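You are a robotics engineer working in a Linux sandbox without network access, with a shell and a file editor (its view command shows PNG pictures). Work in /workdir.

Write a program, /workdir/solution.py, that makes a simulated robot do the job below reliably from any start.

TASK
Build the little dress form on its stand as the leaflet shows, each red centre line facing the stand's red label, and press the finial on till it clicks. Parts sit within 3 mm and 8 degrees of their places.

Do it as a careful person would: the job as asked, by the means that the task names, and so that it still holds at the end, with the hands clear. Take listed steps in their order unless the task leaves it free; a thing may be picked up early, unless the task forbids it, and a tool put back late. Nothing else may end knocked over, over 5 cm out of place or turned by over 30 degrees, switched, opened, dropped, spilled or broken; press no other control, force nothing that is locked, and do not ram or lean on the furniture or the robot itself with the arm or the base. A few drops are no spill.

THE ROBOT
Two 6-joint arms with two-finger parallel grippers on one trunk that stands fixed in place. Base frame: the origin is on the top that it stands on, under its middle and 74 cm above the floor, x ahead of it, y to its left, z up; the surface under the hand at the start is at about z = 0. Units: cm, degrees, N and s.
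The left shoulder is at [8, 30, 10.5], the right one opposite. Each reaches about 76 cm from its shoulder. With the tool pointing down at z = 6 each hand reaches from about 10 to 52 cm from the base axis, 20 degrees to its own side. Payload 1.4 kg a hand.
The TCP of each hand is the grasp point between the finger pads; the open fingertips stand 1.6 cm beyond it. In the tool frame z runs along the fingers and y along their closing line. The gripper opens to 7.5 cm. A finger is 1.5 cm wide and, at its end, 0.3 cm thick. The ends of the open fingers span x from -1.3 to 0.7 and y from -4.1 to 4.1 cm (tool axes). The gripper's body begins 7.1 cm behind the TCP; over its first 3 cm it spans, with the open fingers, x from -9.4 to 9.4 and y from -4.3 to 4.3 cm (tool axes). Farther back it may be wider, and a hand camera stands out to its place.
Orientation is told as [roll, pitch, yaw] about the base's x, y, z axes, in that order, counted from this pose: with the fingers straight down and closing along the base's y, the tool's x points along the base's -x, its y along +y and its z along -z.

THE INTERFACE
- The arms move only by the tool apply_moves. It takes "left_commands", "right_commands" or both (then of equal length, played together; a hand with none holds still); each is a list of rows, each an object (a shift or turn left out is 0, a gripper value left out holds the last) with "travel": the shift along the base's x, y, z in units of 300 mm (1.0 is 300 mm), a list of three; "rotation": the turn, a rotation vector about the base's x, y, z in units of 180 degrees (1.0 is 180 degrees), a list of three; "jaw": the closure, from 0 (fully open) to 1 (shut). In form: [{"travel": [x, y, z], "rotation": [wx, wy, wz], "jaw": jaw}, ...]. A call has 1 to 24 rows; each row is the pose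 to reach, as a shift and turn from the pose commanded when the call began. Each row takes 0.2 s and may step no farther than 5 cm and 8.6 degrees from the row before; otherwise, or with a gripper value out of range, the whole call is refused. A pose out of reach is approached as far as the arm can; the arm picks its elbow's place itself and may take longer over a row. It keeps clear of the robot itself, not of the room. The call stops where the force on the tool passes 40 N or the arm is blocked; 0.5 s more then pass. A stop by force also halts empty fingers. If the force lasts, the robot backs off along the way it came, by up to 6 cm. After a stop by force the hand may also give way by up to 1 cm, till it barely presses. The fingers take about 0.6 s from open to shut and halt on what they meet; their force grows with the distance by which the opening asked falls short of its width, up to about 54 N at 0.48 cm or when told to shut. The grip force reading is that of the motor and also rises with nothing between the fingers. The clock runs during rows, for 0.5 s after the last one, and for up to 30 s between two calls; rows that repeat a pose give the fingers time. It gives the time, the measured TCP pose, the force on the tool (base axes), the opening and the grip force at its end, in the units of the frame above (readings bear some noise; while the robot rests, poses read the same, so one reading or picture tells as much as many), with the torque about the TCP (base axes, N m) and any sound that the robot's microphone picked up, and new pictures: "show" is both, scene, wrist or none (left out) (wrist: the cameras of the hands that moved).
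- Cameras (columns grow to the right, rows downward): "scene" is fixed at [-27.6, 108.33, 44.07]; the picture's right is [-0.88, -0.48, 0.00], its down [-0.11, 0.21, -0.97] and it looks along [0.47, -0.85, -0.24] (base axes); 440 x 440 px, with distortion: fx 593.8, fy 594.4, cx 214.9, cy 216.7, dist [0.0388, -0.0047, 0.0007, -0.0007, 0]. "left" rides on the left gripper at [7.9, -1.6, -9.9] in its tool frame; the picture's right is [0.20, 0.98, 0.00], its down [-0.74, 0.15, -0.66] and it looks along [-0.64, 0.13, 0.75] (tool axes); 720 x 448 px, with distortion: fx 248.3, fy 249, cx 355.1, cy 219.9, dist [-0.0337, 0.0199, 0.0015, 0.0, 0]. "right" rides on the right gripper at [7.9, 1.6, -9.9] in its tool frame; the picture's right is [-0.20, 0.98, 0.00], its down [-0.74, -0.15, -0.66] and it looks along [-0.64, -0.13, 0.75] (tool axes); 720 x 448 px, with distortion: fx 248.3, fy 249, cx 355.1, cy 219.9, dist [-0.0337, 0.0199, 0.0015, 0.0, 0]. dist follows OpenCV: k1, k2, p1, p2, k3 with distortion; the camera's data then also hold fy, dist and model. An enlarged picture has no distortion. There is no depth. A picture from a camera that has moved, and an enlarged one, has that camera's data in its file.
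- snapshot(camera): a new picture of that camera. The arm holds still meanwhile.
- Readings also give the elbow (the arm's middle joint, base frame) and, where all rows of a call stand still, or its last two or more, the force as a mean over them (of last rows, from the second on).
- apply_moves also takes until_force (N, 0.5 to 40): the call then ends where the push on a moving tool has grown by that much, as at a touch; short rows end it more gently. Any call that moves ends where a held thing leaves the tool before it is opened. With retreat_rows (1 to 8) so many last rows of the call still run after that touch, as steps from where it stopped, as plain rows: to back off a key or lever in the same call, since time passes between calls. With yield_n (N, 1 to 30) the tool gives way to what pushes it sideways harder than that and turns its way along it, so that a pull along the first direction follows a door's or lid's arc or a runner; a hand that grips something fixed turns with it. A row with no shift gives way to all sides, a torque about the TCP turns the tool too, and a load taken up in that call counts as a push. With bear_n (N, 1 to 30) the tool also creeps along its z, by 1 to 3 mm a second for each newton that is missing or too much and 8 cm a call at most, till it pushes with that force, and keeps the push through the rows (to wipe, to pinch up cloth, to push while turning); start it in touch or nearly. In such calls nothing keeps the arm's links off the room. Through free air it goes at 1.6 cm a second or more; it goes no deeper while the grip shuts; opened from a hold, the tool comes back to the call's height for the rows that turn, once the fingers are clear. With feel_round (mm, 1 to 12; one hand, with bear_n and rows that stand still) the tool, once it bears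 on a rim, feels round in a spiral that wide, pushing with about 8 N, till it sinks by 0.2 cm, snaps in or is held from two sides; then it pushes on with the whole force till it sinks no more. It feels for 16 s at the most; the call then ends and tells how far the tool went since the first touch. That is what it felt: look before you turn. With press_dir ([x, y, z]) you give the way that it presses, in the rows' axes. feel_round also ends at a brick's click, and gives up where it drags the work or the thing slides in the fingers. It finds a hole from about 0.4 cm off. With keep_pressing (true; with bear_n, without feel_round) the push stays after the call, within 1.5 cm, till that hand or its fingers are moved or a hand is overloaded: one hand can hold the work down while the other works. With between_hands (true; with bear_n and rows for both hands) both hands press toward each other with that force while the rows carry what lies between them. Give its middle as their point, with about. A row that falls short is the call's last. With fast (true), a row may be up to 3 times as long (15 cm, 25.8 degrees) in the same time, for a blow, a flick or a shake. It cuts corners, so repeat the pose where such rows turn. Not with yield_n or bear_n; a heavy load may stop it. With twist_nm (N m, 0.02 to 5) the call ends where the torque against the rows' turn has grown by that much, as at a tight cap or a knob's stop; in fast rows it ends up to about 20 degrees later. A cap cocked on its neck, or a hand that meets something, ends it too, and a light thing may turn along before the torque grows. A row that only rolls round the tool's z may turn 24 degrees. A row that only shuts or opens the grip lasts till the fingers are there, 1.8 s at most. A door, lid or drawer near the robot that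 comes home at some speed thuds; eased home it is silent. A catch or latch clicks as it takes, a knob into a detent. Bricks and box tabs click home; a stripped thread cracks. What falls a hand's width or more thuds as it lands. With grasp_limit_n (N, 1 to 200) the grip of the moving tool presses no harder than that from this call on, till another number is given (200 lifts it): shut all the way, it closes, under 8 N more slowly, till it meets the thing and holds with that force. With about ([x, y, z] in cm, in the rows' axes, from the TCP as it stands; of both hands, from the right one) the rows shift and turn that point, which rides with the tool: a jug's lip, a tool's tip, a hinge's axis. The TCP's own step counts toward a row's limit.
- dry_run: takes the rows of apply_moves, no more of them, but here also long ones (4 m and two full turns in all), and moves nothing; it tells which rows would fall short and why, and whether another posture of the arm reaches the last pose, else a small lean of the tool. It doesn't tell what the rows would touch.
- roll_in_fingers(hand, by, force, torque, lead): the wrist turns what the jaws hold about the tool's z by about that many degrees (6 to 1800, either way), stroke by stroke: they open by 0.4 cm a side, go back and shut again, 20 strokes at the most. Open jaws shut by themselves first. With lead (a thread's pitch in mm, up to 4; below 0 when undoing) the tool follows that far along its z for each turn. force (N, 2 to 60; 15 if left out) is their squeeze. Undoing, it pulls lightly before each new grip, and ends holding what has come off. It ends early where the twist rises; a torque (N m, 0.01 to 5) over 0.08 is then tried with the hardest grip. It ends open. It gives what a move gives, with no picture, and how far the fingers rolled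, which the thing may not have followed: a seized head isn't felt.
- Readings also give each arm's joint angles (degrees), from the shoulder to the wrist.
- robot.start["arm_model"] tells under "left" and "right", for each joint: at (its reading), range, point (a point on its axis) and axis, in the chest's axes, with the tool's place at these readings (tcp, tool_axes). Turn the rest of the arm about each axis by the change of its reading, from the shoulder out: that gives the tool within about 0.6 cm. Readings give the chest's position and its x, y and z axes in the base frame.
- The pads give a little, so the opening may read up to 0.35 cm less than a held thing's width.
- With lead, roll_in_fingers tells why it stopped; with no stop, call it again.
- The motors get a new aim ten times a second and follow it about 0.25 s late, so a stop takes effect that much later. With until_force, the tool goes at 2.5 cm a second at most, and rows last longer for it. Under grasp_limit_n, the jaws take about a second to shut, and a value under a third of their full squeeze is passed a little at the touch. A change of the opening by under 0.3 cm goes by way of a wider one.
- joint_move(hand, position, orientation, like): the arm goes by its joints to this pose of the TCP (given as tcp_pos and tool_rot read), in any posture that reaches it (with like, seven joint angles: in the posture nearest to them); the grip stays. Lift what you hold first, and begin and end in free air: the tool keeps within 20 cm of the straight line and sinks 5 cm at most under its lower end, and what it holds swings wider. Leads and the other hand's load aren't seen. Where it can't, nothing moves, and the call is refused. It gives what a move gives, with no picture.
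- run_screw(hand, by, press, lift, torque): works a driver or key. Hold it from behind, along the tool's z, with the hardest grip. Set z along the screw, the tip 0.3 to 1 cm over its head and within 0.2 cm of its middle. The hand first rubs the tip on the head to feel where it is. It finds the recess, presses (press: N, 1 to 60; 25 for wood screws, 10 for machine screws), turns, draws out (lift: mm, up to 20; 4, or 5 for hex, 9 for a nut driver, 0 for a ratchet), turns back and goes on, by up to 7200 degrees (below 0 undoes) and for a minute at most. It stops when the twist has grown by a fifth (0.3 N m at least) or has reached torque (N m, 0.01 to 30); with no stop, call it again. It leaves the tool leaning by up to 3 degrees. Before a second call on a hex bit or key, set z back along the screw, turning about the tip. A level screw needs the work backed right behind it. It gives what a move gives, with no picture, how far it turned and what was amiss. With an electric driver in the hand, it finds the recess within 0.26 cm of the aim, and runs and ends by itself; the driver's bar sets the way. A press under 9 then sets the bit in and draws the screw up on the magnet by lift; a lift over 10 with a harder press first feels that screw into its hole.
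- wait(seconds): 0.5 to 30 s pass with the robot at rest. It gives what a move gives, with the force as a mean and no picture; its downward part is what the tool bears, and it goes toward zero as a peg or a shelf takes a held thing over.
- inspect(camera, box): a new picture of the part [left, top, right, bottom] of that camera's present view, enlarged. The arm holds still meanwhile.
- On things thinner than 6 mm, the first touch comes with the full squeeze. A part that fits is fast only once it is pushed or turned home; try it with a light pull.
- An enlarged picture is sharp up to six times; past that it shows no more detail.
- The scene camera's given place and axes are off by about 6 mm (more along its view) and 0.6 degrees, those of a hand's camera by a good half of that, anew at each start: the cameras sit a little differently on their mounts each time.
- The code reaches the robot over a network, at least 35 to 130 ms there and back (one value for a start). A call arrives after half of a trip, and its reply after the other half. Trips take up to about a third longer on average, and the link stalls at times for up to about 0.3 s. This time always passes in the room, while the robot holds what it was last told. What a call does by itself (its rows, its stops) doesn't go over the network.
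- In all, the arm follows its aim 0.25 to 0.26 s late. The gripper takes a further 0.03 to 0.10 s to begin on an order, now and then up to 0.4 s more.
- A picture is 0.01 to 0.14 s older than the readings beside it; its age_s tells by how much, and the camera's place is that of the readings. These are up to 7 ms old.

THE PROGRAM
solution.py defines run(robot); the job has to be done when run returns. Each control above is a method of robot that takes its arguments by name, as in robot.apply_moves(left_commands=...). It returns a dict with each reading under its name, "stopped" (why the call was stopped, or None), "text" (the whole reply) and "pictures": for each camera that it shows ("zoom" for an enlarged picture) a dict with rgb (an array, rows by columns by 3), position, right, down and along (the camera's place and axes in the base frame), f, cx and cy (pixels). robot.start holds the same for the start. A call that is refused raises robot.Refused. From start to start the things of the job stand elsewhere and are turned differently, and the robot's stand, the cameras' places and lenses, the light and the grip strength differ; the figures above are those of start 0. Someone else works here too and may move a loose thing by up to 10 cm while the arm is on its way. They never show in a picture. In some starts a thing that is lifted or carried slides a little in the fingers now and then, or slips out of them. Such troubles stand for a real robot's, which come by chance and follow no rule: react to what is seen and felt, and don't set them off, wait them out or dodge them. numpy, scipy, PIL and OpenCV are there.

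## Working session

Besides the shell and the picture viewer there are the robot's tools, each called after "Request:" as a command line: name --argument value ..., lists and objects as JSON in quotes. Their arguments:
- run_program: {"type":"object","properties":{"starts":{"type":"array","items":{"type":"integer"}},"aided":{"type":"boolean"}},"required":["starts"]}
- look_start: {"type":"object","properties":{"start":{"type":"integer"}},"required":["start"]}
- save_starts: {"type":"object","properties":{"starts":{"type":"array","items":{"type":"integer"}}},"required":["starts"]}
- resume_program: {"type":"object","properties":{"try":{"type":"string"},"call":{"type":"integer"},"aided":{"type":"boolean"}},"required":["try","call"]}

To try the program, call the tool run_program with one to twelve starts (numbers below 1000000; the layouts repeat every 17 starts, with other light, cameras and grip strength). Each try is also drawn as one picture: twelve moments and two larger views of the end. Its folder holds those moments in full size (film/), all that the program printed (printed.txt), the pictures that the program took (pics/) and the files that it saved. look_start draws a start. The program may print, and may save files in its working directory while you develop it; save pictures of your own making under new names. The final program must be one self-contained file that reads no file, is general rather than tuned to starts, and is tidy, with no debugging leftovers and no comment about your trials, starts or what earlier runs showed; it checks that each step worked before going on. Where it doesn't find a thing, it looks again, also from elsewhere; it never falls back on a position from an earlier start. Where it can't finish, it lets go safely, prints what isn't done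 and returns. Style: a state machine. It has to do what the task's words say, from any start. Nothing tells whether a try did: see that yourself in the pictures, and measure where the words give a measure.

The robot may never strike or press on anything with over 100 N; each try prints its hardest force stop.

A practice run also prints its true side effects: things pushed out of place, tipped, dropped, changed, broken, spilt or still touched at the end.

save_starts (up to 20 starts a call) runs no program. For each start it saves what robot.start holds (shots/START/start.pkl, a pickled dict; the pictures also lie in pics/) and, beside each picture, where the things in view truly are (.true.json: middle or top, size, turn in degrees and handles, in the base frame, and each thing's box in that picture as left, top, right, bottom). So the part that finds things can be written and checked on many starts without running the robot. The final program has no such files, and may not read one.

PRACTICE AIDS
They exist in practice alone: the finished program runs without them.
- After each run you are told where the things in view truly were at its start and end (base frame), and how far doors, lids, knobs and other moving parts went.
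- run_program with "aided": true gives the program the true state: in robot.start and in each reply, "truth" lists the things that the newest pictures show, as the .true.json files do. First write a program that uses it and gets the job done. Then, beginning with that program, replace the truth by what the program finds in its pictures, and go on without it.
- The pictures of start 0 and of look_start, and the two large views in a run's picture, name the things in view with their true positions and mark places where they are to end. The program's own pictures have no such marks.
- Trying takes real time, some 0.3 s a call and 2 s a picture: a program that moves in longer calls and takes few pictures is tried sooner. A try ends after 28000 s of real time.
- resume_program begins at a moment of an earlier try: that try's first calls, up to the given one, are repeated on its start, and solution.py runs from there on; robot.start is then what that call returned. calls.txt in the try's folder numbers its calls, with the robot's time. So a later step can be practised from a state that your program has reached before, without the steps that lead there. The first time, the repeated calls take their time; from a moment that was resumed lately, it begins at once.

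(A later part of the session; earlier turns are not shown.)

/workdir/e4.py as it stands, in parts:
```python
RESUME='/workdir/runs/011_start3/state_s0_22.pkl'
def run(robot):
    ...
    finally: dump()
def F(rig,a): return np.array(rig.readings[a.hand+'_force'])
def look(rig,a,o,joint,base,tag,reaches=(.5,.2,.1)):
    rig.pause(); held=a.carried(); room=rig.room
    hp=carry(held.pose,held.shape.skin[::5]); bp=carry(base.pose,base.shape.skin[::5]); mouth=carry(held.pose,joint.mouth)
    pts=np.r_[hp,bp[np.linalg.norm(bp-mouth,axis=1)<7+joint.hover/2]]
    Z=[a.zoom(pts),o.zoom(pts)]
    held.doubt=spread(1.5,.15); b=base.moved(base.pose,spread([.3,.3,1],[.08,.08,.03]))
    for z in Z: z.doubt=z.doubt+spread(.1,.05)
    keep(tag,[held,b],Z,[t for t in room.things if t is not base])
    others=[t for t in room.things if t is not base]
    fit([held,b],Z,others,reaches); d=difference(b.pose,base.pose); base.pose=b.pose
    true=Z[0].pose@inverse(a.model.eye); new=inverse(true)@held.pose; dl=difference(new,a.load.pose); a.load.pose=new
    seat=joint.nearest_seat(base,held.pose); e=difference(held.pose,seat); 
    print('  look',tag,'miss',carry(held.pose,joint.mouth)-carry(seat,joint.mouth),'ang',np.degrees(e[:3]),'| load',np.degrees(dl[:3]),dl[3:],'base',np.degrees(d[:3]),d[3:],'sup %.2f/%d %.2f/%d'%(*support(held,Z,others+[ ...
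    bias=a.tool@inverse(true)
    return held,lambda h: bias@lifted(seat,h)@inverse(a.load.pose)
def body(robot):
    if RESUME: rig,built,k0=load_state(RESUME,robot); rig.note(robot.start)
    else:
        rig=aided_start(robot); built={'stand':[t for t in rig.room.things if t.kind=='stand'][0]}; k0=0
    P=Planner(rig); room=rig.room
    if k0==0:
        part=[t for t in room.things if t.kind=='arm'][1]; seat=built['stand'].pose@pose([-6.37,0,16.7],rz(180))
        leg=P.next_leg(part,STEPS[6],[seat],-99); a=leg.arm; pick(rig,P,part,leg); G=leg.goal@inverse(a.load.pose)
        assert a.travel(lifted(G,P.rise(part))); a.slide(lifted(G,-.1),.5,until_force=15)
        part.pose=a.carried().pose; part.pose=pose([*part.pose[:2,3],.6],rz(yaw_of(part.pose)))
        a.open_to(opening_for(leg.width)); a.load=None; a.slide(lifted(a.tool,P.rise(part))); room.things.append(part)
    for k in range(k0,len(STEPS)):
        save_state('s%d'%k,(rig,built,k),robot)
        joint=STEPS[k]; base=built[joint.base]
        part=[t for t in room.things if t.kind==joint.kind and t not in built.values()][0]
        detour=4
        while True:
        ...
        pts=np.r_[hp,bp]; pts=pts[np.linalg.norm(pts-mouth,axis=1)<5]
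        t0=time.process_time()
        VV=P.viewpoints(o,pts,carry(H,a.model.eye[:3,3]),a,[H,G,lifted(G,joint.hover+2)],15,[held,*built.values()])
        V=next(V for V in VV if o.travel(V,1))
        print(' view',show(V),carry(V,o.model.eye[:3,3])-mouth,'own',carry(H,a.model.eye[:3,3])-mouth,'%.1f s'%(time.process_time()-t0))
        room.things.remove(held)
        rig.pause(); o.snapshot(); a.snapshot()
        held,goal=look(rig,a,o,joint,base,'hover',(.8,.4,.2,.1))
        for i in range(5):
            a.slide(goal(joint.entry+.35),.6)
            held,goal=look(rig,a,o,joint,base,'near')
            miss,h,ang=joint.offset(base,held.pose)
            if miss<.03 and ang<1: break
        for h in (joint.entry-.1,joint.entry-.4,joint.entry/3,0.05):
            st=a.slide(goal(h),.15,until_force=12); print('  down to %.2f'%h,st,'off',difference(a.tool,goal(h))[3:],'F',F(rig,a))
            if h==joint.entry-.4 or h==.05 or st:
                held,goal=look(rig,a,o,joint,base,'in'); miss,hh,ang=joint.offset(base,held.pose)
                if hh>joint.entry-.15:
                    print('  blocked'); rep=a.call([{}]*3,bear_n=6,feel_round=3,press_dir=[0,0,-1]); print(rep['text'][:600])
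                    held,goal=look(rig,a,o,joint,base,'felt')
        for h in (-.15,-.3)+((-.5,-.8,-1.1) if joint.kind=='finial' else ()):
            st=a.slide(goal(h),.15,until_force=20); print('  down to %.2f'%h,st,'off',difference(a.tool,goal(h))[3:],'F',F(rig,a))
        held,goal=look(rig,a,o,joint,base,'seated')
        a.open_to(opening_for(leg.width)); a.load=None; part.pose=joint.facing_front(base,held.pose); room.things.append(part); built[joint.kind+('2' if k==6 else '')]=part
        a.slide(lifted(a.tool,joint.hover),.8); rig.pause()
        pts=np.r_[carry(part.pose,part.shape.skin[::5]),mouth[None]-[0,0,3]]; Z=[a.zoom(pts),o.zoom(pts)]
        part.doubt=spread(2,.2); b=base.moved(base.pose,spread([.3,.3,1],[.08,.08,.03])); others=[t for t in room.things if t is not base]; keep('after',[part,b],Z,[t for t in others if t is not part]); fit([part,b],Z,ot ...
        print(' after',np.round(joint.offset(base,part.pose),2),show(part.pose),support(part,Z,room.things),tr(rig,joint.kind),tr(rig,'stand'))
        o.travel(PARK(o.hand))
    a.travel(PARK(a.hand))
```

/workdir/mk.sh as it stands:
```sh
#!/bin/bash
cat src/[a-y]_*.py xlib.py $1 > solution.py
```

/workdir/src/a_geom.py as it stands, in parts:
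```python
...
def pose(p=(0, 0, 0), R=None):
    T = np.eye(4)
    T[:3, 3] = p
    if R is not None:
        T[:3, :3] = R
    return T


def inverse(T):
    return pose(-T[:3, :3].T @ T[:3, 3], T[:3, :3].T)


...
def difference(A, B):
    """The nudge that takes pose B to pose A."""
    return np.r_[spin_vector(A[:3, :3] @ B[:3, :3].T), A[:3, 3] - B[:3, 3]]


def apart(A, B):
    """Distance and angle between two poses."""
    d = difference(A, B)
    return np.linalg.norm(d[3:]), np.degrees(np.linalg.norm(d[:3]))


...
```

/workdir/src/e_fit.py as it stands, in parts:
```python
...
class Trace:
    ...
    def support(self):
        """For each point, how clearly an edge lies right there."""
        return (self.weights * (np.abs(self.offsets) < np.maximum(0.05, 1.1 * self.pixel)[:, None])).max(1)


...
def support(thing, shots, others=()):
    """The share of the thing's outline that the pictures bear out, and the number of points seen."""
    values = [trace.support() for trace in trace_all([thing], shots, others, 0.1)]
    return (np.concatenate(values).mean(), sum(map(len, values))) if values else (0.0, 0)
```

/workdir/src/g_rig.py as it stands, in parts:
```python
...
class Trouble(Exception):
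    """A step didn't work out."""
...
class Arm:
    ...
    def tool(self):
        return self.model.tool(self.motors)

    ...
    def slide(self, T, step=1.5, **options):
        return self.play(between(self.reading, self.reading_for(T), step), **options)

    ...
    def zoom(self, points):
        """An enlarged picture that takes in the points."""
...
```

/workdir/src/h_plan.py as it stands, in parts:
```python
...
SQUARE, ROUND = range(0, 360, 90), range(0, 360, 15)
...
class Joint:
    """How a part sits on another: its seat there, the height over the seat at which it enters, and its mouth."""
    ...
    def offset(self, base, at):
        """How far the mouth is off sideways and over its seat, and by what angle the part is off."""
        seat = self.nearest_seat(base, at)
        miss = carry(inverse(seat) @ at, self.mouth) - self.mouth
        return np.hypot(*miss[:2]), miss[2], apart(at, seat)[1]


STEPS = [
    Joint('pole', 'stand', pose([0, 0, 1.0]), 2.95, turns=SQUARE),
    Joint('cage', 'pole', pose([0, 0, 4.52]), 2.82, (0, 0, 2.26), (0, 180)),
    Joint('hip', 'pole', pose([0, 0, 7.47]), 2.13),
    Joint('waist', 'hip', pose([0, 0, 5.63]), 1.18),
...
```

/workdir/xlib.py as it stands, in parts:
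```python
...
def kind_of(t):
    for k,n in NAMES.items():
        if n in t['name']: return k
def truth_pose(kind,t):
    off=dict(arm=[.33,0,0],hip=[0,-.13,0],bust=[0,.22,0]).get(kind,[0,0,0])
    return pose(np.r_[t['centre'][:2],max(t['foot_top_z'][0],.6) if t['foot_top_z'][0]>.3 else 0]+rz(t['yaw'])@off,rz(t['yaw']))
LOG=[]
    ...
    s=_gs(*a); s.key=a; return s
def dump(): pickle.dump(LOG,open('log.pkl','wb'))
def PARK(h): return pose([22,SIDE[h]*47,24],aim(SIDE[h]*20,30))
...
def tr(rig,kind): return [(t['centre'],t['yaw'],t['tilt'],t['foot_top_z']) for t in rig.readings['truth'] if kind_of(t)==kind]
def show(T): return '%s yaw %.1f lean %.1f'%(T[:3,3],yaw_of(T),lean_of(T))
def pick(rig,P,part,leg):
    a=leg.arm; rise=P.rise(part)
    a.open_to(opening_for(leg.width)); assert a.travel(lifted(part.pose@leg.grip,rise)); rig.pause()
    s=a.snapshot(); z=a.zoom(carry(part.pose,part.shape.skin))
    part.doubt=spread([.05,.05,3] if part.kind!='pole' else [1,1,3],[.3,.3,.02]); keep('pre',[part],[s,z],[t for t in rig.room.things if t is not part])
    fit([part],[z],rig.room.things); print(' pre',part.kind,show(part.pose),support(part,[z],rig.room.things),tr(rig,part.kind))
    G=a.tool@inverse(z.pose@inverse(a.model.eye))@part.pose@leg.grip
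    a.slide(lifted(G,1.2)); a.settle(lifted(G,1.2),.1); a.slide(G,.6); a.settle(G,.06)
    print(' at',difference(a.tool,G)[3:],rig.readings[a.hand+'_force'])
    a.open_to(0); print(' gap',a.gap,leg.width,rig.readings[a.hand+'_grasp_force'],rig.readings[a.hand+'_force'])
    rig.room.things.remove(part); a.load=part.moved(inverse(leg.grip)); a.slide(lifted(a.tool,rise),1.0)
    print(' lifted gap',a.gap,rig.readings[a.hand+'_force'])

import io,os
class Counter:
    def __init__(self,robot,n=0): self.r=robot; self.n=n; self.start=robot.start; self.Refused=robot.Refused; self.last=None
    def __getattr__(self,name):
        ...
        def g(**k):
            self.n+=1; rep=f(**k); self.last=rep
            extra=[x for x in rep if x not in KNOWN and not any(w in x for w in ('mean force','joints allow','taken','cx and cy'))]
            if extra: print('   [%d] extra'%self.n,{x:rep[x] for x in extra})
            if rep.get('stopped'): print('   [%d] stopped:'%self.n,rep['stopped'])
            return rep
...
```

```bash
cd /workdir; cut -c1-260 runs/012_start3/printed.txt | head -130; cat /tmp/c.txt | grep -v "view#0.* [0-9]\.[0-9] s"
```

```text
 pre arm [35.54 17.1   0.6 ] yaw -64.9 lean 0.0 (np.float64(0.9675929103990132), 249) [([27.0, -29.8, 3.6], 24.0, 0, [0.0, 7.2]), ([35.4, 17.4, 4.2], -65.0, 0, [0.6, 7.8])]
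 at [-0.05  0.04  0.02] [3.1, -0.9, -0.3]
 gap 2.5 2.676965740483946 49.7 [0.0, -0.3, 0.5]
 lifted gap 2.5 [0.5, 0.5, -1.4]
== state s0 call 39 clock 73.8 real 77 cpu 1
pole left grip [-0.   -0.46  8.88] yaw 90.0 lean 170.0 final True [31.6  8.   1.6] yaw 180.0 lean 0.0 0.4 s
 pre pole [45.58 21.03  0.61] yaw -89.7 lean 0.2 (np.float64(0.8094304811438471), 248) [([45.6, 21.0, 5.4], -90.0, 0, [0.6, 10.2])]
 at [ 0.01  0.04 -0.2 ] [0.5, -0.7, 0.0]
 gap 0.92 0.9460000000000001 50.4 [0.4, 0.0, 0.4]
 lifted gap 0.9 [-2.0, -0.2, -1.6]
 view [18.9   0.45 19.03] yaw 30.0 lean 130.0 [-24.68 -12.48  14.53] own [-1.77 10.41 19.11] 1.6 s
  look hover miss [0.13 0.22 4.88] ang [ 0.88 -0.64 -1.55] | load [-0.29  0.07  1.84] [-0.07  0.08 -0.13] base [-0.1  -0.02 -0.2 ] [ 0.08  0.02 -0.02] sup 0.66/507 0.76/923 F [-0.9  1.1 -0.1]
  look near miss [ 0.02 -0.06  3.12] ang [ 0.23 -0.06 -0.45] | load [-0.05 -0.22 -0.02] [0.01 0.02 0.03] base [ 0.05 -0.07  0.24] [ 0.04  0.01 -0.  ] sup 0.72/506 0.77/888 F [ 0.   0.1 -0.6]
  look near miss [-0.1   0.06  3.2 ] ang [ 0.11 -0.2   0.14] | load [-0.25  0.08 -0.33] [0.01 0.02 0.  ] base [-0.01 -0.02  0.07] [0.02 0.03 0.  ] sup 0.71/508 0.77/884 F [-0.1 -0.8 -0.8]
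  look near miss [-0.09  0.05  3.25] ang [0.09 0.12 0.08] | load [ 0.33  0.   -0.01] [-0.   -0.02 -0.01] base [-0.06  0.01  0.04] [ 0.01  0.   -0.  ] sup 0.71/500 0.76/893 F [-0.7  0.6 -1.3]
  look near miss [ 0.06 -0.09  3.45] ang [-0.14 -0.38 -0.26] | load [-0.12  0.03  0.43] [-0.   -0.01 -0.02] base [ 0.04 -0.03 -0.13] [ 0.01  0.01 -0.01] sup 0.72/505 0.78/902 F [-0.2  0.1 -1.1]
  look near miss [0.07 0.11 3.46] ang [0.08 0.63 0.81] | load [ 0.55  0.17 -0.75] [ 0.   -0.04 -0.01] base [-0.04  0.03  0.04] [-0.    0.   -0.01] sup 0.66/494 0.77/904 F [ 0.7  1.  -1.1]
  down to 2.85 None off [ 0.01 -0.1  -0.1 ] F [ 1.2 -0.7  0.2]
  down to 2.55 None off [-0.   -0.01 -0.12] F [ 2.1 -2.1  0.8]
  look in miss [0.01 0.02 2.38] ang [-0.53 -0.17  0.46] | load [-0.52 -0.59 -0.22] [-0.02  0.03 -0.02] base [-0.02  0.02 -0.02] [-0.02 -0.03 -0.  ] sup 0.73/430 0.73/885 F [-0.1  0.4 -0.2]
  down to 0.98 None off [-0.04  0.03  0.39] F [-0.9  1.1  0.1]
  down to 0.05 None off [-0.01  0.03  0.32] F [0.6 0.  3.7]
  look in miss [0.04 0.1  0.39] ang [ 0.81 -0.27  0.67] | load [-0.3   0.91 -0.72] [0.07 0.03 0.  ] base [ 0.05 -0.04 -0.  ] [-0.   -0.05 -0.  ] sup 0.80/328 0.74/881 F [0.7 0.9 2.4]
  down to -0.15 None off [0.01 0.11 0.51] F [ 0.9 -0.8  7.3]
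  down to -0.30 None off [-0.04  0.11  0.56] F [ 0.4 -0.1 11.1]
  look seated miss [0.06 0.06 0.38] ang [-0.1  -0.76  0.73] | load [ 0.02 -0.07 -0.76] [-0.01 -0.01  0.  ] base [-0.07  0.09 -0.  ] [ 0.02 -0.01 -0.02] sup 0.81/321 0.74/883 F [-0.1 -0.1  8.1]
 after [0.07 0.38 0.54] [31.8   8.1   1.96] yaw -90.1 lean 0.5 (np.float64(0.7955769205567871), 530) [([31.6, 8.0, 6.8], -180.0, 0, [2.0, 11.6])] [([31.6, 8.0, 2.6], -90.0, 0, [0.6, 4.6])]
== state s1 call 104 clock 142.1 real 188 cpu 6
cage left grip [-0.28  0.    3.17] yaw 0.0 lean 170.0 final False [26.6 38.   0.6] yaw 40.0 lean 0.0 0.3 s
 pre cage [18.7  39.14  0.62] yaw 53.6 lean 0.0 (np.float64(0.7367522089613411), 754) [([18.7, 39.1, 2.1], 54.0, 0, [0.5, 3.6])]
 at [-0.07  0.04 -0.07] [-0.3, -0.7, 0.1]
 gap 5.41 5.4 49.8 [-1.1, -0.2, 0.2]
 lifted gap 5.41 [0.5, 0.7, 0.0]
cage left grip [-0.38  0.    3.2 ] yaw 0.0 lean 165.0 final True [31.78  8.07  6.48] yaw -90.1 lean 0.5 0.2 s
 pre cage [26.93 38.28  0.6 ] yaw 40.1 lean 0.0 (np.float64(0.721923892953708), 731) [([26.9, 38.2, 2.1], 40.0, 0, [0.5, 3.6])]
 at [-0.1   0.08  0.01] [-0.7, 0.1, -0.7]
 gap 5.37 5.4 50.2 [-0.3, 0.7, 0.4]
 lifted gap 5.37 [0.3, 1.0, -0.3]
 view [19.38  4.16 19.02] yaw 15.0 lean 115.0 [-24.82  -5.45   4.18] own [-1.79 10.97 12.63] 4.1 s
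  look hover miss [0.16 0.19 7.39] ang [ 0.08 -0.06  1.15] | load [-0.43  0.24 -0.2 ] [ 0.05  0.03 -0.05] base [ 0.02 -0.12 -0.23] [-0.09 -0.01  0.01] sup 0.70/1249 0.67/516 F [-0.7  1.1 -0.9]
  look near miss [-0.02 -0.02  2.88] ang [-0.07  0.97  0.22] | load [ 0.44 -0.46  0.06] [-0.05 -0.01  0.06] base [-0.1  -0.07 -0.44] [-0.03 -0.05  0.02] sup 0.68/1220 0.69/461 F [ 0.6 -0.5  0.2]
  down to 2.72 None off [-0.09  0.04 -0.07] F [1.1 0.1 0.3]
  down to 2.42 None off [-0.04 -0.   -0.1 ] F [ 1.8 -1.3  0.7]
  look in miss [-0.03 -0.02  2.34] ang [-0.06  0.28 -0.13] | load [-0.05 -0.09  0.02] [-0.02  0.    0.02] base [-0.15 -0.24 -0.13] [-0.01 -0.03  0.01] sup 0.68/1208 0.71/432 F [ 0.5 -0.8 -0.2]
  down to 0.94 None off [ 0.11 -0.03  0.32] F [-0.1 -0.2 -0.6]
  down to 0.05 None off [-0.13 -0.03  0.06] F [-1.   1.2 -0.7]
  look in miss [-0.01  0.02  0.12] ang [ 0.1  -1.14  0.71] | load [-0.47  0.24 -0.01] [ 0.04  0.01 -0.05] base [ 0.04  0.07 -0.61] [-0.05 -0.    0.01] sup 0.73/1106 0.70/288 F [0.4 0.4 0.5]
  down to -0.15 None off [0.06 0.05 0.24] F [-1.4  0.7  1.6]
  down to -0.30 None off [-0.   -0.04  0.35] F [-2.6  2.6  1.9]
  look seated miss [-0.    0.01  0.11] ang [-0.01 -0.82  0.14] | load [-0.09  0.07  0.05] [ 0.02 -0.   -0.02] base [ 0.07  0.34 -0.16] [-0.01  0.    0.  ] sup 0.73/1109 0.68/288 F [-1.7  0.9  2.2]
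 after [0.04 0.14 0.54] [31.62  8.05  6.65] yaw -91.5 lean 0.3 (np.float64(0.7333654117592102), 1406) [([31.6, 8.0, 8.1], -92.0, 0, [6.5, 9.6])] [([31.6, 8.0, 2.6], -90.0, 0, [0.6, 4.6])]
== state s2 call 171 clock 244.0 real 318 cpu 26
hip right grip [ 0.63 -0.    7.35] yaw 180.0 lean 140.0 final True [31.64  8.03  9.46] yaw -91.1 lean 0.5 0.3 s
 pre hip [ 49.23 -18.89   0.6 ] yaw 118.2 lean 0.0 (np.float64(0.04467227410955022), 486) [([49.4, -12.5, 4.0], 123.0, 0, [0.6, 7.4])]
 at [0.09 0.03 0.04] [-0.2, 0.5, -0.3]
 gap 0.0 1.1500000000000001 35.4 [0.6, -0.6, -0.5]
 lifted gap 0.0 [-1.7, -0.8, -2.0]
 view [25.92 14.83 18.87] yaw -45.0 lean 115.0 [-15.89  14.46   3.97] own [ -2.04 -13.27  11.35] 12.1 s
  look hover miss [0.49 0.62 4.06] ang [4.66 1.13 0.93] | load [-0.65 -4.48  1.29] [-0.06 -0.43  0.27] base [-0.15  0.01 -1.51] [-0.06 -0.03 -0.  ] sup 0.11/998 0.67/238 F [ 0.  -0.7 -0.1]
  look near miss [ 0.05 -0.09  2.88] ang [ 1.09 -1.64  0.24] | load [ 2.15 -0.36  0.31] [ 0.13 -0.02 -0.21] base [-0.2   0.04 -1.19] [ 0.02  0.03 -0.02] sup 0.10/974 0.67/271 F [-0.7 -1.3 -0.6]
  look near miss [ 0.15 -0.55  2.31] ang [-5.53 -1.76 -1.33] | load [2.43 5.22 0.42] [ 0.4  -0.08 -0.24] base [-0.06 -0.06 -0.63] [-0.03  0.02 -0.02] sup 0.10/975 0.67/200 F [-0.2 -0.8 -0.1]
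  look near miss [-0.13 -0.04  1.68] ang [ 1.01 -0.48 -0.29] | load [ 1.11 -2.17 -0.43] [-0.09 -0.09  0.34] base [ 0.01  0.03 -0.07] [ 0.07  0.02 -0.01] sup 0.14/948 0.67/187 F [1.1 0.5 0.7]
  look near miss [-0.06  0.53  2.95] ang [2.01 0.07 3.27] | load [-2.75 -0.43 -2.45] [-0.19  0.17  0.58] base [-0.16 -0.16  0.02] [ 0.01  0.08 -0.03] sup 0.10/1009 0.64/262 F [-0.9 -1.7  0.1]
  look near miss [0.19 0.04 2.11] ang [-3.31  1.29 -0.19] | load [0.15 3.24 0.99] [ 0.24  0.03 -0.  ] base [ 0.04 -0.04 -0.14] [-0.05 -0.04 -0.01] sup 0.11/994 0.68/204 F [ 0.  -0.1 -0.4]
  down to 2.03 None off [ 0.02 -0.01 -0.45] F [0.6 0.3 0.2]
  down to 1.73 None off [-0.06 -0.1   0.03] F [ 1.2  1.9 -0.4]
  look in miss [-0.14  0.01  1.44] ang [ 1.81 -2.34 -3.17] | load [ 3.69 -1.55  1.01] [-0.06 -0.27  0.42] base [ 0.01  0.05 -0.17] [0.03 0.   0.01] sup 0.14/1016 0.68/193 F [0.  0.  0.6]
  down to 0.71 None off [-0.07  0.06  0.45] F [-3.  -2.2 -1.8]
  down to 0.05 None off [-0.12 -0.    0.14] F [0.5 0.4 0.6]
  look in miss [-0.09  0.02 -0.02] ang [0.6  2.49 1.56] | load [-2.71 -1.33  0.47] [-0.11 -0.   -0.29] base [0.16 0.16 0.29] [ 0.09 -0.02  0.04] sup 0.17/1039 0.73/123 F [-0.1 -0.3  0.4]
  down to -0.15 None off [ 0.23 -0.07 -0.44] F [0.4 0.8 0.8]
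  down to -0.30 None off [-0.08  0.02 -0.24] F [ 0.1  0.8 -0.9]
  look seated miss [ 0.05  0.04 -0.04] ang [ 0.04 -0.03 -0.78] | load [ 0.38 -0.03  0.05] [-0.27  0.06  0.08] base [-0.08 -0.09  0.32] [-0.02  0.05 -0.02] sup 0.18/1013 0.69/109 F [ 0.9  0.2 -0.3]
 after [0.54 0.1  5.45] [31.91  7.68  9.51] yaw -93.2 lean 5.7 (np.float64(0.15863932606921458), 1056) [([49.4, -12.5, 4.0], 123.0, 0, [0.6, 7.4])] [([31.6, 8.0, 2.6], -90.0, 0, [0.6, 4.6])]
== state s3 call 234 clock 331.7 real 407 cpu 43
waist left grip [-0.   -0.41  5.06] yaw 90.0 lean 160.0 final True [31.65  8.18 15.11] yaw -93.2 lean 5.7 0.2 s
 pre waist [32.04 26.5   0.6 ] yaw -128.6 lean 0.0 (np.float64(0.9181135995038575), 483) [([32.0, 26.5, 2.8], -129.0, 0, [0.6, 5.0])]
 at [-0.04 -0.06  0.02] [-1.4, 1.4, 3.2]
 gap 2.3 2.36 50.1 [-0.1, 0.2, 4.0]
 lifted gap 2.3 [-2.6, -0.9, -1.9]
 view [32.08 -4.76 25.79] yaw 90.0 lean 115.0 [ -1.29 -25.35   6.22] own [-12.27  -0.11  12.94] 0.3 s
  look hover miss [-0.2  -0.07  3.12] ang [-0.25 -1.06 -5.18] | load [-0.01  0.09 -0.08] [0.04 0.02 0.06] base [0.43 0.84 4.78] [ 0.23  0.07 -0.  ] sup 0.87/708 0.10/919 F [ 0.   0.6 -0.5]
  look near miss [-0.09 -0.05  1.43] ang [ 0.17 -0.39 -1.43] | load [-0.07  0.04  0.02] [ 0.01  0.   -0.01] base [0.22 0.6  1.63] [0.02 0.08 0.01] sup 0.87/761 0.14/840 F [ 0.7  0.1 -0.5]
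  look near miss [-0.13 -0.02  1.56] ang [ 0.04 -0.69 -0.3 ] | load [ 0.03 -0.05  0.  ] [-0. -0. -0.] base [0.03 0.54 0.07] [0.01 0.04 0.01] sup 0.86/763 0.12/847 F [ 0.2 -0.2 -0.1]
  look near miss [0.1  0.04 1.48] ang [-0.24 -0.97 -0.12] | load [0.05 0.05 0.03] [-0. -0.  0.] base [0.06 0.6  0.31] [-0.    0.01  0.01] sup 0.86/765 0.13/859 F [ 0.3  1.2 -0.5]
  look near miss [ 0.06 -0.    1.53] ang [ 0.33 -0.22 -0.48] | load [-0.02 -0.01  0.02] [-0.   -0.    0.01] base [-0.2   0.29  0.45] [-0.01  0.01  0.01] sup 0.86/765 0.12/861 F [-1.3  0.1 -0.8]
  look near miss [0.03 0.   1.5 ] ang [ 0.27 -0.18  0.03] | load [ 0.01 -0.01  0.02] [ 0. -0. -0.] base [-0.04  0.14 -0.15] [-0.03 -0.01  0.01] sup 0.85/766 0.12/858 F [-0.5  0.7 -1.2]
  down to 1.08 None off [-0.01 -0.01 -0.15] F [-1.1 -1.   0. ]
  down to 0.78 None off [0.02 0.02 0.03] F [ 1.  -0.5  0.5]
  look in miss [-0.04  0.05  0.82] ang [ 0.22 -0.27  1.11] | load [-0.03  0.06 -0.03] [ 0.  0. -0.] base [-0.19  0.34 -0.9 ] [-0.01 -0.04  0.01] sup 0.86/766 0.12/790 F [ 0.  -0.5  1.2]
  down to 0.39 None off [ 0.04 -0.02 -0.05] F [ 0.8 -1.   0.3]
  down to 0.05 None off [-0.11 -0.03  0.13] F [ 2.2 -1.9  0.7]
  look in miss [ 0.01 -0.    0.02] ang [ 0.17 -0.47  0.63] | load [ 0.04  0.01 -0.  ] [-0. -0. -0.] base [-0.38  0.51 -0.72] [-0.09 -0.05  0.05] sup 0.87/846 0.29/759 F [0.7 0.3 0.1]
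  down to -0.15 None off [ 0.04 -0.06 -0.05] F [0.4 0.2 0.5]
  down to -0.30 None off [ 0.   -0.03  0.1 ] F [ 1.  -0.3 -0.1]
  look seated miss [0.   0.   0.01] ang [ 0.28 -0.34  0.59] | load [-0.05 -0.12  0.01] [-0.  0. -0.] base [-0.15 -0.01 -0.58] [-0.03 -0.05 -0.02] sup 0.88/840 0.33/734 F [0.7 0.  0.1]
 after [0.06 0.16 3.78] [32.19  8.21 15.38] yaw -90.9 lean 2.0 (np.float64(0.16688472713797411), 933) [([31.6, 8.2, 12.4], -97.0, 0, [10.2, 14.7])] [([31.6, 8.0, 2.6], -90.0, 0, [0.6, 4.6])]
== state s4 call 299 clock 396.2 real 494 cpu 46
bust left grip [-0.   -0.67  8.89] yaw 90.0 lean 135.0 final True [32.14  8.31 18.6 ] yaw -90.9 lean 2.0 0.2 s
 pre bust [41.01 35.72  0.59] yaw -88.5 lean 0.0 (np.float64(0.7747815918296268), 645) [([40.6, 35.7, 4.8], -89.0, 0, [0.6, 9.0])]
 at [ 0.1  -0.08  0.05] [1.1, 0.3, 1.4]
 gap 1.29 1.34 50.1 [0.7, -0.2, 1.3]
 lifted gap 1.29 [1.1, 0.6, -1.4]
 view [32.65 -4.75 28.18] yaw 90.0 lean 115.0 [ -1.21 -25.47   5.12] own [-13.81  -1.22  11.74] 0.4 s
  look hover miss [-0.21  0.51  3.46] ang [ 0.6   0.03 -0.03] | load [ 0.17  0.95 -0.27] [ 0.34 -0.02 -0.16] base [ 0.2   0.08 -0.09] [ 0.11 -0.08  0.  ] sup 0.81/1121 0.12/551 F [-0.6  0.  -1.3]
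  look near miss [-0.28 -0.25  1.37] ang [ 0.43  0.25 -0.48] | load [-0.06  0.09  0.08] [ 0.01  0.01 -0.01] base [0.04 0.04 0.56] [ 0.22  0.14 -0.01] sup 0.81/1128 0.09/537 F [ 0.6  0.1 -0.4]
  look near miss [-0.13  0.07  1.47] ang [ 0.38  0.29 -0.18] | load [-0.03 -0.02  0.02] [-0.  0. -0.] base [-0.11 -0.05  0.17] [ 0.14  0.04 -0.01] sup 0.82/1145 0.09/512 F [ 0.5 -1.  -0.1]
  look near miss [ 0.01 -0.05  1.6 ] ang [-0.31 -0.38 -0.  ] | load [ 0.03 -0.01  0.01] [-0.   -0.    0.01] base [-0.02  0.03 -0.04] [ 0.06 -0.02 -0.  ] sup 0.83/1141 0.13/531 F [ 0.9 -0.4 -0.5]
  look near miss [-0.04  0.01  1.58] ang [-0.14 -0.24  0.29] | load [-0.02 -0.01  0.01] [ 0.  0. -0.] base [ 0.01  0.   -0.37] [ 0.04  0.04 -0.02] sup 0.83/1138 0.11/510 F [-0.4 -0.1 -1.3]
  look near miss [0.04 0.06 1.59] ang [-0.18 -0.22  0.46] | load [-0.03 -0.03  0.  ] [-0.  0.  0.] base [ 0.05  0.   -0.12] [ 0.01 -0.01 -0.  ] sup 0.82/1144 0.13/522 F [-0.7  0.1 -0.8]
  down to 1.08 None off [ 0.02 -0.14 -0.09] F [ 1.  -0.6 -0.2]
  down to 0.78 None off [-0.05  0.02 -0.09] F [ 0.5 -0.7 -0.5]
  look in miss [-0.15  0.17  0.56] ang [-0.37 -0.1   1.63] | load [-0.04  0.01  0.02] [ 0.    0.01 -0.  ] base [ 0.31  0.29 -1.49] [ 0.04 -0.1   0.02] sup 0.84/1150 0.09/508 F [-0.2  0.2  0.3]
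  down to 0.39 None off [0.06 0.14 0.1 ] F [-0.6  0.2 -1.3]
  down to 0.05 None off [-0.03  0.    0.08] F [ 0.6 -2.2  2.7]
  look in miss [-0.01  0.01 -0.  ] ang [ 0.04  0.24 -0.01] | load [-0.05  0.1  -0.  ] [0.01 0.   0.  ] base [0.   0.   0.06] [-0.01  0.01  0.02] sup 0.84/1144 0.31/499 F [ 1.  -0.4  0.1]
  down to -0.15 None off [ 0.02 -0.02  0.05] F [ 0.7 -0.4  1.1]
  down to -0.30 None off [ 0.02  0.04 -0.14] F [ 1.4 -2.4  1.3]
  look seated miss [ 0.07 -0.07 -0.3 ] ang [ 0.17 -0.5  -0.5 ] | load [ 0.   -0.02  0.07] [-0.  0. -0.] base [-0.   -0.07  0.24] [-0.03  0.04 -0.02] sup 0.85/1115 0.11/391 F [-0.4 -1.2  0.9]
 after [0.39 0.07 6.98] [32.88  8.62 18.64] yaw -87.4 lean 4.5 (np.float64(0.1103167394012521), 1125) [([40.4, 10.2, 3.5], -87.0, 90, [0.3, 6.6])] [([31.6, 8.0, 2.6], -90.0, 0, [0.6, 4.6])]
== state s5 call 363 clock 457.6 real 566 cpu 49
arm right grip [-1.4   0.    4.88] yaw 0.0 lean 170.0 final False [ 21.6 -12.    0.6] yaw -40.0 lean 0.0 0.5 s
 pre arm [ 27.31 -29.59  -0.01] yaw 23.9 lean 0.0 (np.float64(0.7243300472646556), 248) [([27.0, -29.8, 3.6], 24.0, 0, [0.0, 7.2]), ([22.1, 27.7, 4.2], 60.0, 0, [0.6, 7.8])]
 at [0.05 0.02 0.02] [-0.2, 0.4, 1.0]
 gap 2.48 2.676965740483946 50.0 [-0.4, 0.5, -0.1]
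 lifted gap 2.48 [-0.3, 0.3, -1.4]
arm right grip [ 0.83 -0.39  4.85] yaw 155.0 lean 145.0 final True [33.21  2.31 17.64] yaw -87.4 lean 4.5 0.5 s
 pre arm [ 21.65 -11.85   0.6 ] yaw -38.3 lean 0.0 (np.float64(0.9264499025924062), 181) [([21.4, -11.7, 4.2], -40.0, 0, [0.6, 7.8]), ([22.1, 27.7, 4.2], 60.0, 0, [0.6, 7.8])]
 at [-0.05  0.02 -0.07] [-0.7, -0.7, -1.1]
 gap 2.43 2.446592245662635 49.7 [0.3, 0.4, 0.3]
Traceback (most recent call last):
  File "/workdir/t16.py", line 13, in <module>
    a.anchor=(Lens(robot.start['pictures'][h]),); a.slide(lifted(a.tool@pose(R=ry(-20)),5),3); assert a.travel(PARK(h))
                                                                                                      ~~~~~~~~^^^^^^^^^
AssertionError
```

View /workdir/runs/012_start3/film.png

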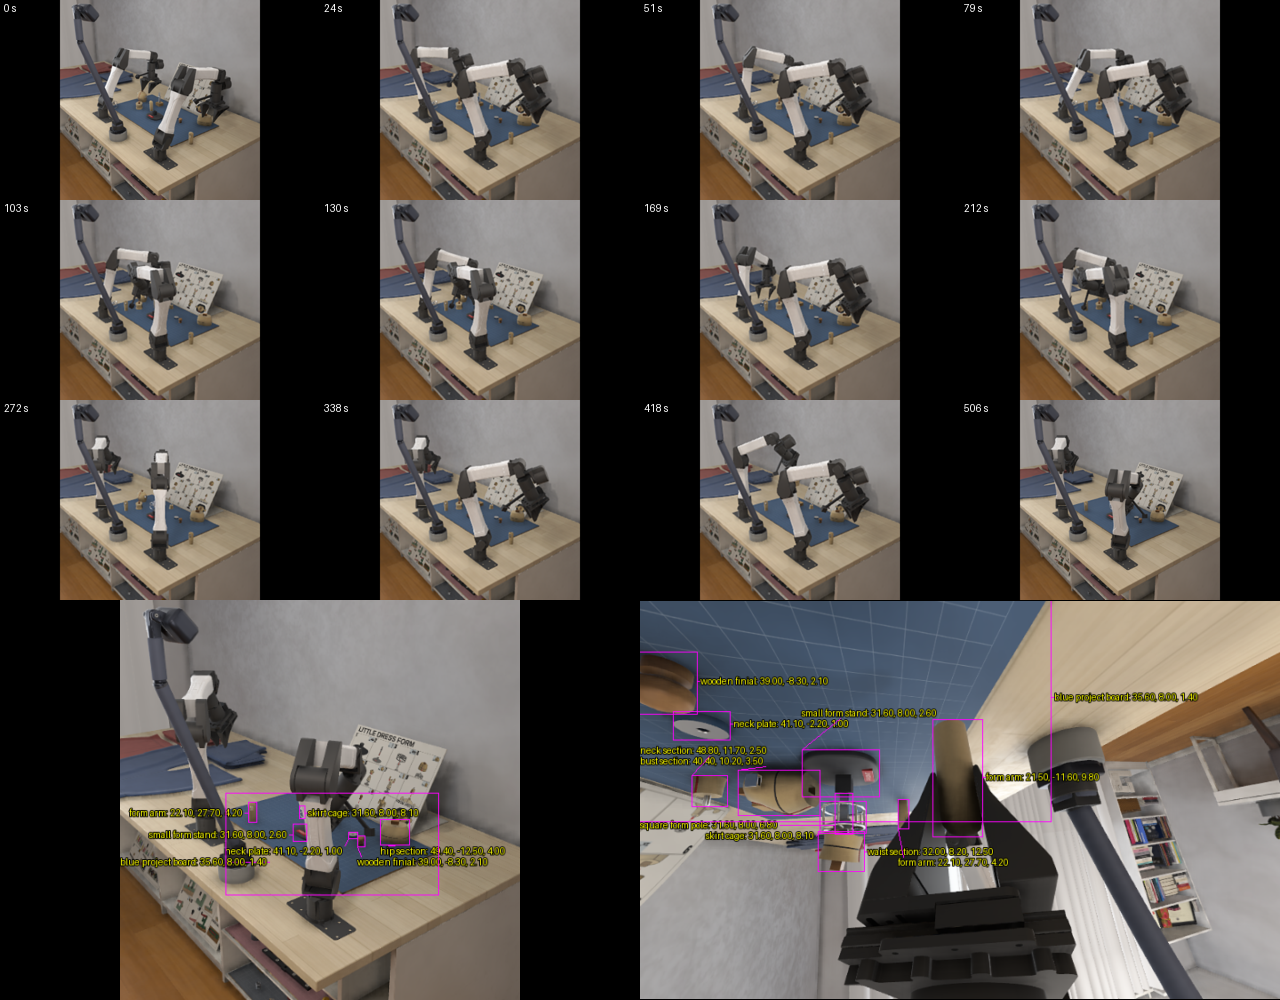

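```bash
cd /workdir && python3 - <<'E'
s=open('src/h_plan.py').read()
s=s.replace("Joint('pole', 'stand', pose([0, 0, 1.0]), 2.95, turns=SQUARE)","Joint('pole', 'stand', pose([0, 0, 1.39]), 2.56, turns=SQUARE)")
s=s.replace("pose([0, 0, 4.52]), 2.82","pose([0, 0, 4.6]), 2.76").replace("pose([0, 0, 7.47]), 2.13","pose([0, 0, 7.55]), 2.05")
open('src/h_plan.py','w').write(s)
s=open('xlib.py').read()
s=s.replace("self.n+=1; rep=f(**k); self.last=rep","self.n+=1; rep=f(**k); self.last=rep; CALLS.append((self.n,name,k,{x:v for x,v in rep.items() if x not in ('pictures','text','arm_model')}))")
s=s.replace("def dump(): pickle.dump(LOG,open('log.pkl','wb'))","CALLS=[]\ndef dump(): pickle.dump(LOG,open('log.pkl','wb')); pickle.dump(CALLS,open('calls.pkl','wb'))")
s=s.replace("    G=a.tool@inverse(z.pose@inverse(a.model.eye))@part.pose@leg.grip\n","""    if support(part,[z],rig.room.things)[0]<.35:
        part.pose=min((truth_pose(part.kind,t) for t in rig.readings['truth'] if kind_of(t)==part.kind),key=lambda T:apart(T,part.pose)[0]); print(' MOVED',show(part.pose)); return False
    G=a.tool@inverse(z.pose@inverse(a.model.eye))@part.pose@leg.grip
""")
s=s.replace("    print(' lifted gap',a.gap,rig.readings[a.hand+'_force'])\n","    print(' lifted gap',a.gap,rig.readings[a.hand+'_force']); return True\n")
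open('xlib.py','w').write(s)
s=open('e4.py').read()
s=s.replace("RESUME='/workdir/runs/011_start3/state_s0_22.pkl'","RESUME='/workdir/runs/012_start3/state_s2_171.pkl'")
s=s.replace("            pick(rig,P,part,leg)\n            if leg.final","            if not pick(rig,P,part,leg): continue\n            if leg.final")
a=s.index("        for i in range(5):"); b=s.index("        for h in (-.15,-.3)")
s=s[:a]+'''        assert support(held,LAST,[])[0]>.3
        def rel(): return difference(a.tool,goal(0))[3:]
        a.slide(goal(joint.entry+.8),.6)
        for i in range(10):
            for j in range(4):
                a.slide(goal(joint.entry+.35),.3); print('   settle',rel())
                if np.hypot(*rel()[:2])<.05: break
            if i==0:
                held,goal=look(rig,a,o,joint,base,'near')
                if joint.offset(base,held.pose)[0]>.06: a.slide(goal(joint.entry+.25),.3); print('   settle',rel())
            for j in range(3):
                st=a.slide(goal(joint.entry-.3),.1,until_force=12); print('   peck',st,rel(),'F',F(rig,a))
                if rel()[2]<joint.entry-.2 or F(rig,a)[2]>3: break
            held,goal=look(rig,a,o,joint,base,'in'); miss,hh,ang=joint.offset(base,held.pose)
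            if hh<joint.entry-.15: break
            print('  blocked'); a.slide(goal(joint.entry+.6),.3)
        else: raise Trouble('stuck')
        for h in (joint.entry/3,0.05):
            st=a.slide(goal(h),.15,until_force=12); print('  down to %.2f'%h,st,rel(),'F',F(rig,a))
'''+s[b:]
s=s.replace("for h in (-.15,-.3)+((-.5,-.8,-1.1) if joint.kind=='finial' else ()):","for h in (-.15,)+((-.3,-.5,-.8,-1.1) if joint.kind=='finial' else ()):").replace("'off',difference(a.tool,goal(h))[3:],'F'","rel(),'F'")
s=s.replace("    Z=[a.zoom(pts),o.zoom(pts)]\n    held.doubt","    Z=[a.zoom(pts),o.zoom(pts)]; LAST[:]=Z\n    held.doubt").replace("def F(rig","LAST=[]\ndef F(rig")
s=s.replace("tr(rig,joint.kind),tr(rig,'stand'))","tr(rig,joint.kind),tr(rig,'stand'),tr(rig,'pole'))\n        assert support(part,Z,room.things)[0]>.3")
open('e4.py','w').write(s)
E
./mk.sh e4.py
```

```text
(no output)
```

Request:
resume_program --try "012_start3" --call 171 --aided true

```text
start 3: the program crashed; ended at 244 s after 0 calls; force stops 0; side effects: none; picture: runs/013_start3/film.png
truly, at the start (base frame, cm): square form pole middle [45.6, 21.0, 5.4], turned -90.0 degrees; skirt cage middle [18.7, 39.1, 2.1], turned 54.0 degrees; hip section middle [49.1, -18.9, 4.0], turned 121.0 degrees; waist section middle [32.0, 26.5, 2.8], turned -129.0 degrees; bust section middle [40.6, 35.7, 4.8], turned -89.0 degrees; neck section middle [48.8, 11.7, 2.5], turned 19.0 degrees; form arm middle [27.0, -29.8, 3.6], turned 24.0 degrees; form arm middle [35.4, 17.4, 4.2], turned -65.0 degrees; neck plate middle [41.1, -2.2, 1.0], turned -103.0 degrees; wooden finial middle [39.0, -8.3, 2.1], turned 45.0 degrees; blue project board middle [35.6, 8.0, 1.4], turned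 -90.0 degrees; small form stand middle [31.6, 8.0, 2.6], turned -90.0 degrees; dress form leaflet middle [65.4, 8.0, 13.3], turned -90.0 degrees
truly, at the end (base frame, cm): square form pole middle [31.6, 8.0, 6.8], turned 179.0 degrees; hip section middle [49.1, -18.9, 4.0], turned 121.0 degrees; waist section middle [32.0, 26.5, 2.8], turned -129.0 degrees; bust section middle [40.6, 35.7, 4.8], turned -88.0 degrees; neck section middle [48.8, 11.7, 2.5], turned 19.0 degrees; form arm middle [27.0, -29.8, 3.6], turned 24.0 degrees; form arm middle [22.1, 27.7, 4.2], turned 60.0 degrees; neck plate middle [41.1, -2.2, 1.0], turned -103.0 degrees; wooden finial middle [39.0, -8.3, 2.1], turned 45.0 degrees; small form stand middle [31.6, 8.0, 2.6], turned -90.0 degrees; blue project board middle [35.6, 8.0, 1.4], turned -90.0 degrees; dress form leaflet middle [65.4, 8.0, 13.3], turned -90.0 degrees
Traceback (most recent call last):
  File "solution.py", line 1532, in run
    try: body(Counter(robot))
         ~~~~^^^^^^^^^^^^^^^^
  File "solution.py", line 1563, in body
    save_state('s%d'%k,(rig,built,k),robot)
    ~~~~~~~~~~^^^^^^^^^^^^^^^^^^^^^^^^^^^^^
  File "solution.py", line 1522, in save_state
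    print('== state',name,'call',robot.n,'clock',robot.last.get('clock'),'real %.0f'%(time.time()-T0),'cpu %.0f'%time.process_time())
                                                 ^^^^^^^^^^^^^^
AttributeError: 'NoneType' object has no attribute 'get'
```

```bash
cd /workdir && sed -i 's/self.last=None/self.last={}/' xlib.py && ./mk.sh e4.py
```

```text
(no output)
```

Request:
resume_program --try "012_start3" --call 171 --aided true

```text
start 3: the program crashed; ended at 551 s after 245 calls; force stops 0; side effects: none; picture: runs/014_start3/film.png
truly, at the start (base frame, cm): square form pole middle [45.6, 21.0, 5.4], turned -90.0 degrees; skirt cage middle [18.7, 39.1, 2.1], turned 54.0 degrees; hip section middle [49.1, -18.9, 4.0], turned 121.0 degrees; waist section middle [32.0, 26.5, 2.8], turned -129.0 degrees; bust section middle [40.6, 35.7, 4.8], turned -89.0 degrees; neck section middle [48.8, 11.7, 2.5], turned 19.0 degrees; form arm middle [27.0, -29.8, 3.6], turned 24.0 degrees; form arm middle [35.4, 17.4, 4.2], turned -65.0 degrees; neck plate middle [41.1, -2.2, 1.0], turned -103.0 degrees; wooden finial middle [39.0, -8.3, 2.1], turned 45.0 degrees; blue project board middle [35.6, 8.0, 1.4], turned -90.0 degrees; small form stand middle [31.6, 8.0, 2.6], turned -90.0 degrees; dress form leaflet middle [65.4, 8.0, 13.3], turned -90.0 degrees
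truly, at the end (base frame, cm): square form pole middle [31.6, 8.1, 6.8], turned 180.0 degrees; skirt cage middle [31.6, 8.1, 8.1], turned -91.0 degrees; hip section middle [31.8, 8.0, 13.0], turned -90.0 degrees; waist section middle [31.6, 8.1, 17.4], turned -90.0 degrees; bust section middle [14.5, -1.6, 3.1], turned 170.0 degrees; neck section middle [48.8, 11.7, 2.5], turned 19.0 degrees; form arm middle [32.3, -3.4, 2.0], turned 17.0 degrees; form arm middle [22.1, 27.7, 4.2], turned 60.0 degrees; neck plate middle [41.1, -2.2, 1.0], turned -103.0 degrees; wooden finial middle [39.0, -8.3, 2.1], turned 45.0 degrees; small form stand middle [31.6, 8.1, 2.6], turned -90.0 degrees; blue project board middle [35.6, 8.0, 1.4], turned -90.0 degrees; dress form leaflet middle [65.4, 8.0, 13.3], turned -90.0 degrees
3 -0.  ] sup 0.82/280 0.79/986 F [ 0.1 -0.6 -0.5]
   settle [0.18 0.19 2.15]
   settle [0.04 0.09 2.05]
   settle [0.08 0.01 1.99]
   settle [0.1  0.15 1.97]
  look near miss [0.13 0.06 2.14] ang [-0.22 -0.28 -0.57] | load [-0.15 -0.17 -0.05] [ 0.    0.01 -0.01] base [ 0.97 -0.35  0.5 ] [ 0.    0.09 -0.  ] sup 0.77/286 0.84/877 F [-0.7 -1.4  4.5]
   settle [0.22 0.21 2.12]
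   peck None [0.46 0.29 2.06] F [ 0.4 -2.1 10.3]
  look in miss [0.12 0.01 2.19] ang [ 1.89 -2.42 -1.06] | load [-0.01 -0.14 -0.05] [ 0.01  0.   -0.  ] base [0.51 0.55 1.03] [0.16 0.26 0.02] sup 0.77/282 0.84/928 F [-0.2 -2.3 10.1]
  blocked
   settle [ 0.12 -0.01  1.98]
   settle [ 0.07 -0.11  1.86]
   settle [-0.73 -1.25 -2.07]
   settle [-0.96 -0.9  -0.35]
   peck None [0.64 0.67 1.75] F [ 2.1 -0.4  4.2]
  look in miss [0.63 0.53 1.74] ang [ 2.05 -1.96 -1.59] | load [-0.3   0.11 -0.31] [ 0. -0. -0.] base [-0.23 -0.08  1.97] [-0.06  0.2   0.02] sup 0.79/257 0.09/936 F [ 0.5 -1.   2.7]
  blocked
   settle [-0.18  0.04  1.43]
   settle [-0.17 -0.15  1.34]
   [400] extra {'heard': 'thud'}
   settle [-0.06 -0.05  1.31]
   settle [0.08 0.06 1.38]
   peck None [0.   0.12 0.58] F [ 0.6 -0.2  1.1]
  look in miss [0.29 0.3  0.6 ] ang [-0.95  0.82  3.14] | load [0.29 0.39 0.11] [-0.01 -0.01  0.02] base [ 0.51 -0.29 -3.  ] [-0.06  0.02  0.01] sup 0.78/193 0.16/859 F [0.3 0.2 0.5]
  down to 0.39 None [-0.06  0.08  0.4 ] F [1.1 0.1 0.1]
  down to 0.05 None [-0.08  0.02  0.19] F [2.2 2.6 1.8]
  down to -0.15 None [ 0.08 -0.05 -0.16] F [0.3 1.7 0.3]
  look seated miss [ 0.2  -0.07 -0.17] ang [-0.55 -0.12  1.45] | load [ 0.34 -0.25  0.35] [-0.01 -0.    0.01] base [ 0.53 -0.08 -1.98] [-0.04  0.07  0.02] sup 0.73/193 0.16/878 F [1.2 0.3 0.8]
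 after [ 0.46 -0.45  4.76] [31.97  2.01 17.12] yaw -90.8 lean 3.4 (np.float64(0.06380344217527087), 286) [([32.3, -3.4, 2.0], 17.0, 91, [0.2, 3.8]), ([22.1, 27.7, 4.2], 60.0, 0, [0.6, 7.8])] [([31.6, 8.1, 2.6], -90.0, 0, [0.6, 4.6])] [([31.6, 8.1, 6.8], 180.0, 0, [2.0, 11.6])]
Traceback (most recent call last):
  File "solution.py", line 1532, in run
    try: body(Counter(robot))
         ~~~~^^^^^^^^^^^^^^^^
  File "solution.py", line 1616, in body
    assert support(part,Z,room.things)[0]>.3
           ^^^^^^^^^^^^^^^^^^^^^^^^^^^^^^^^^
AssertionError
```

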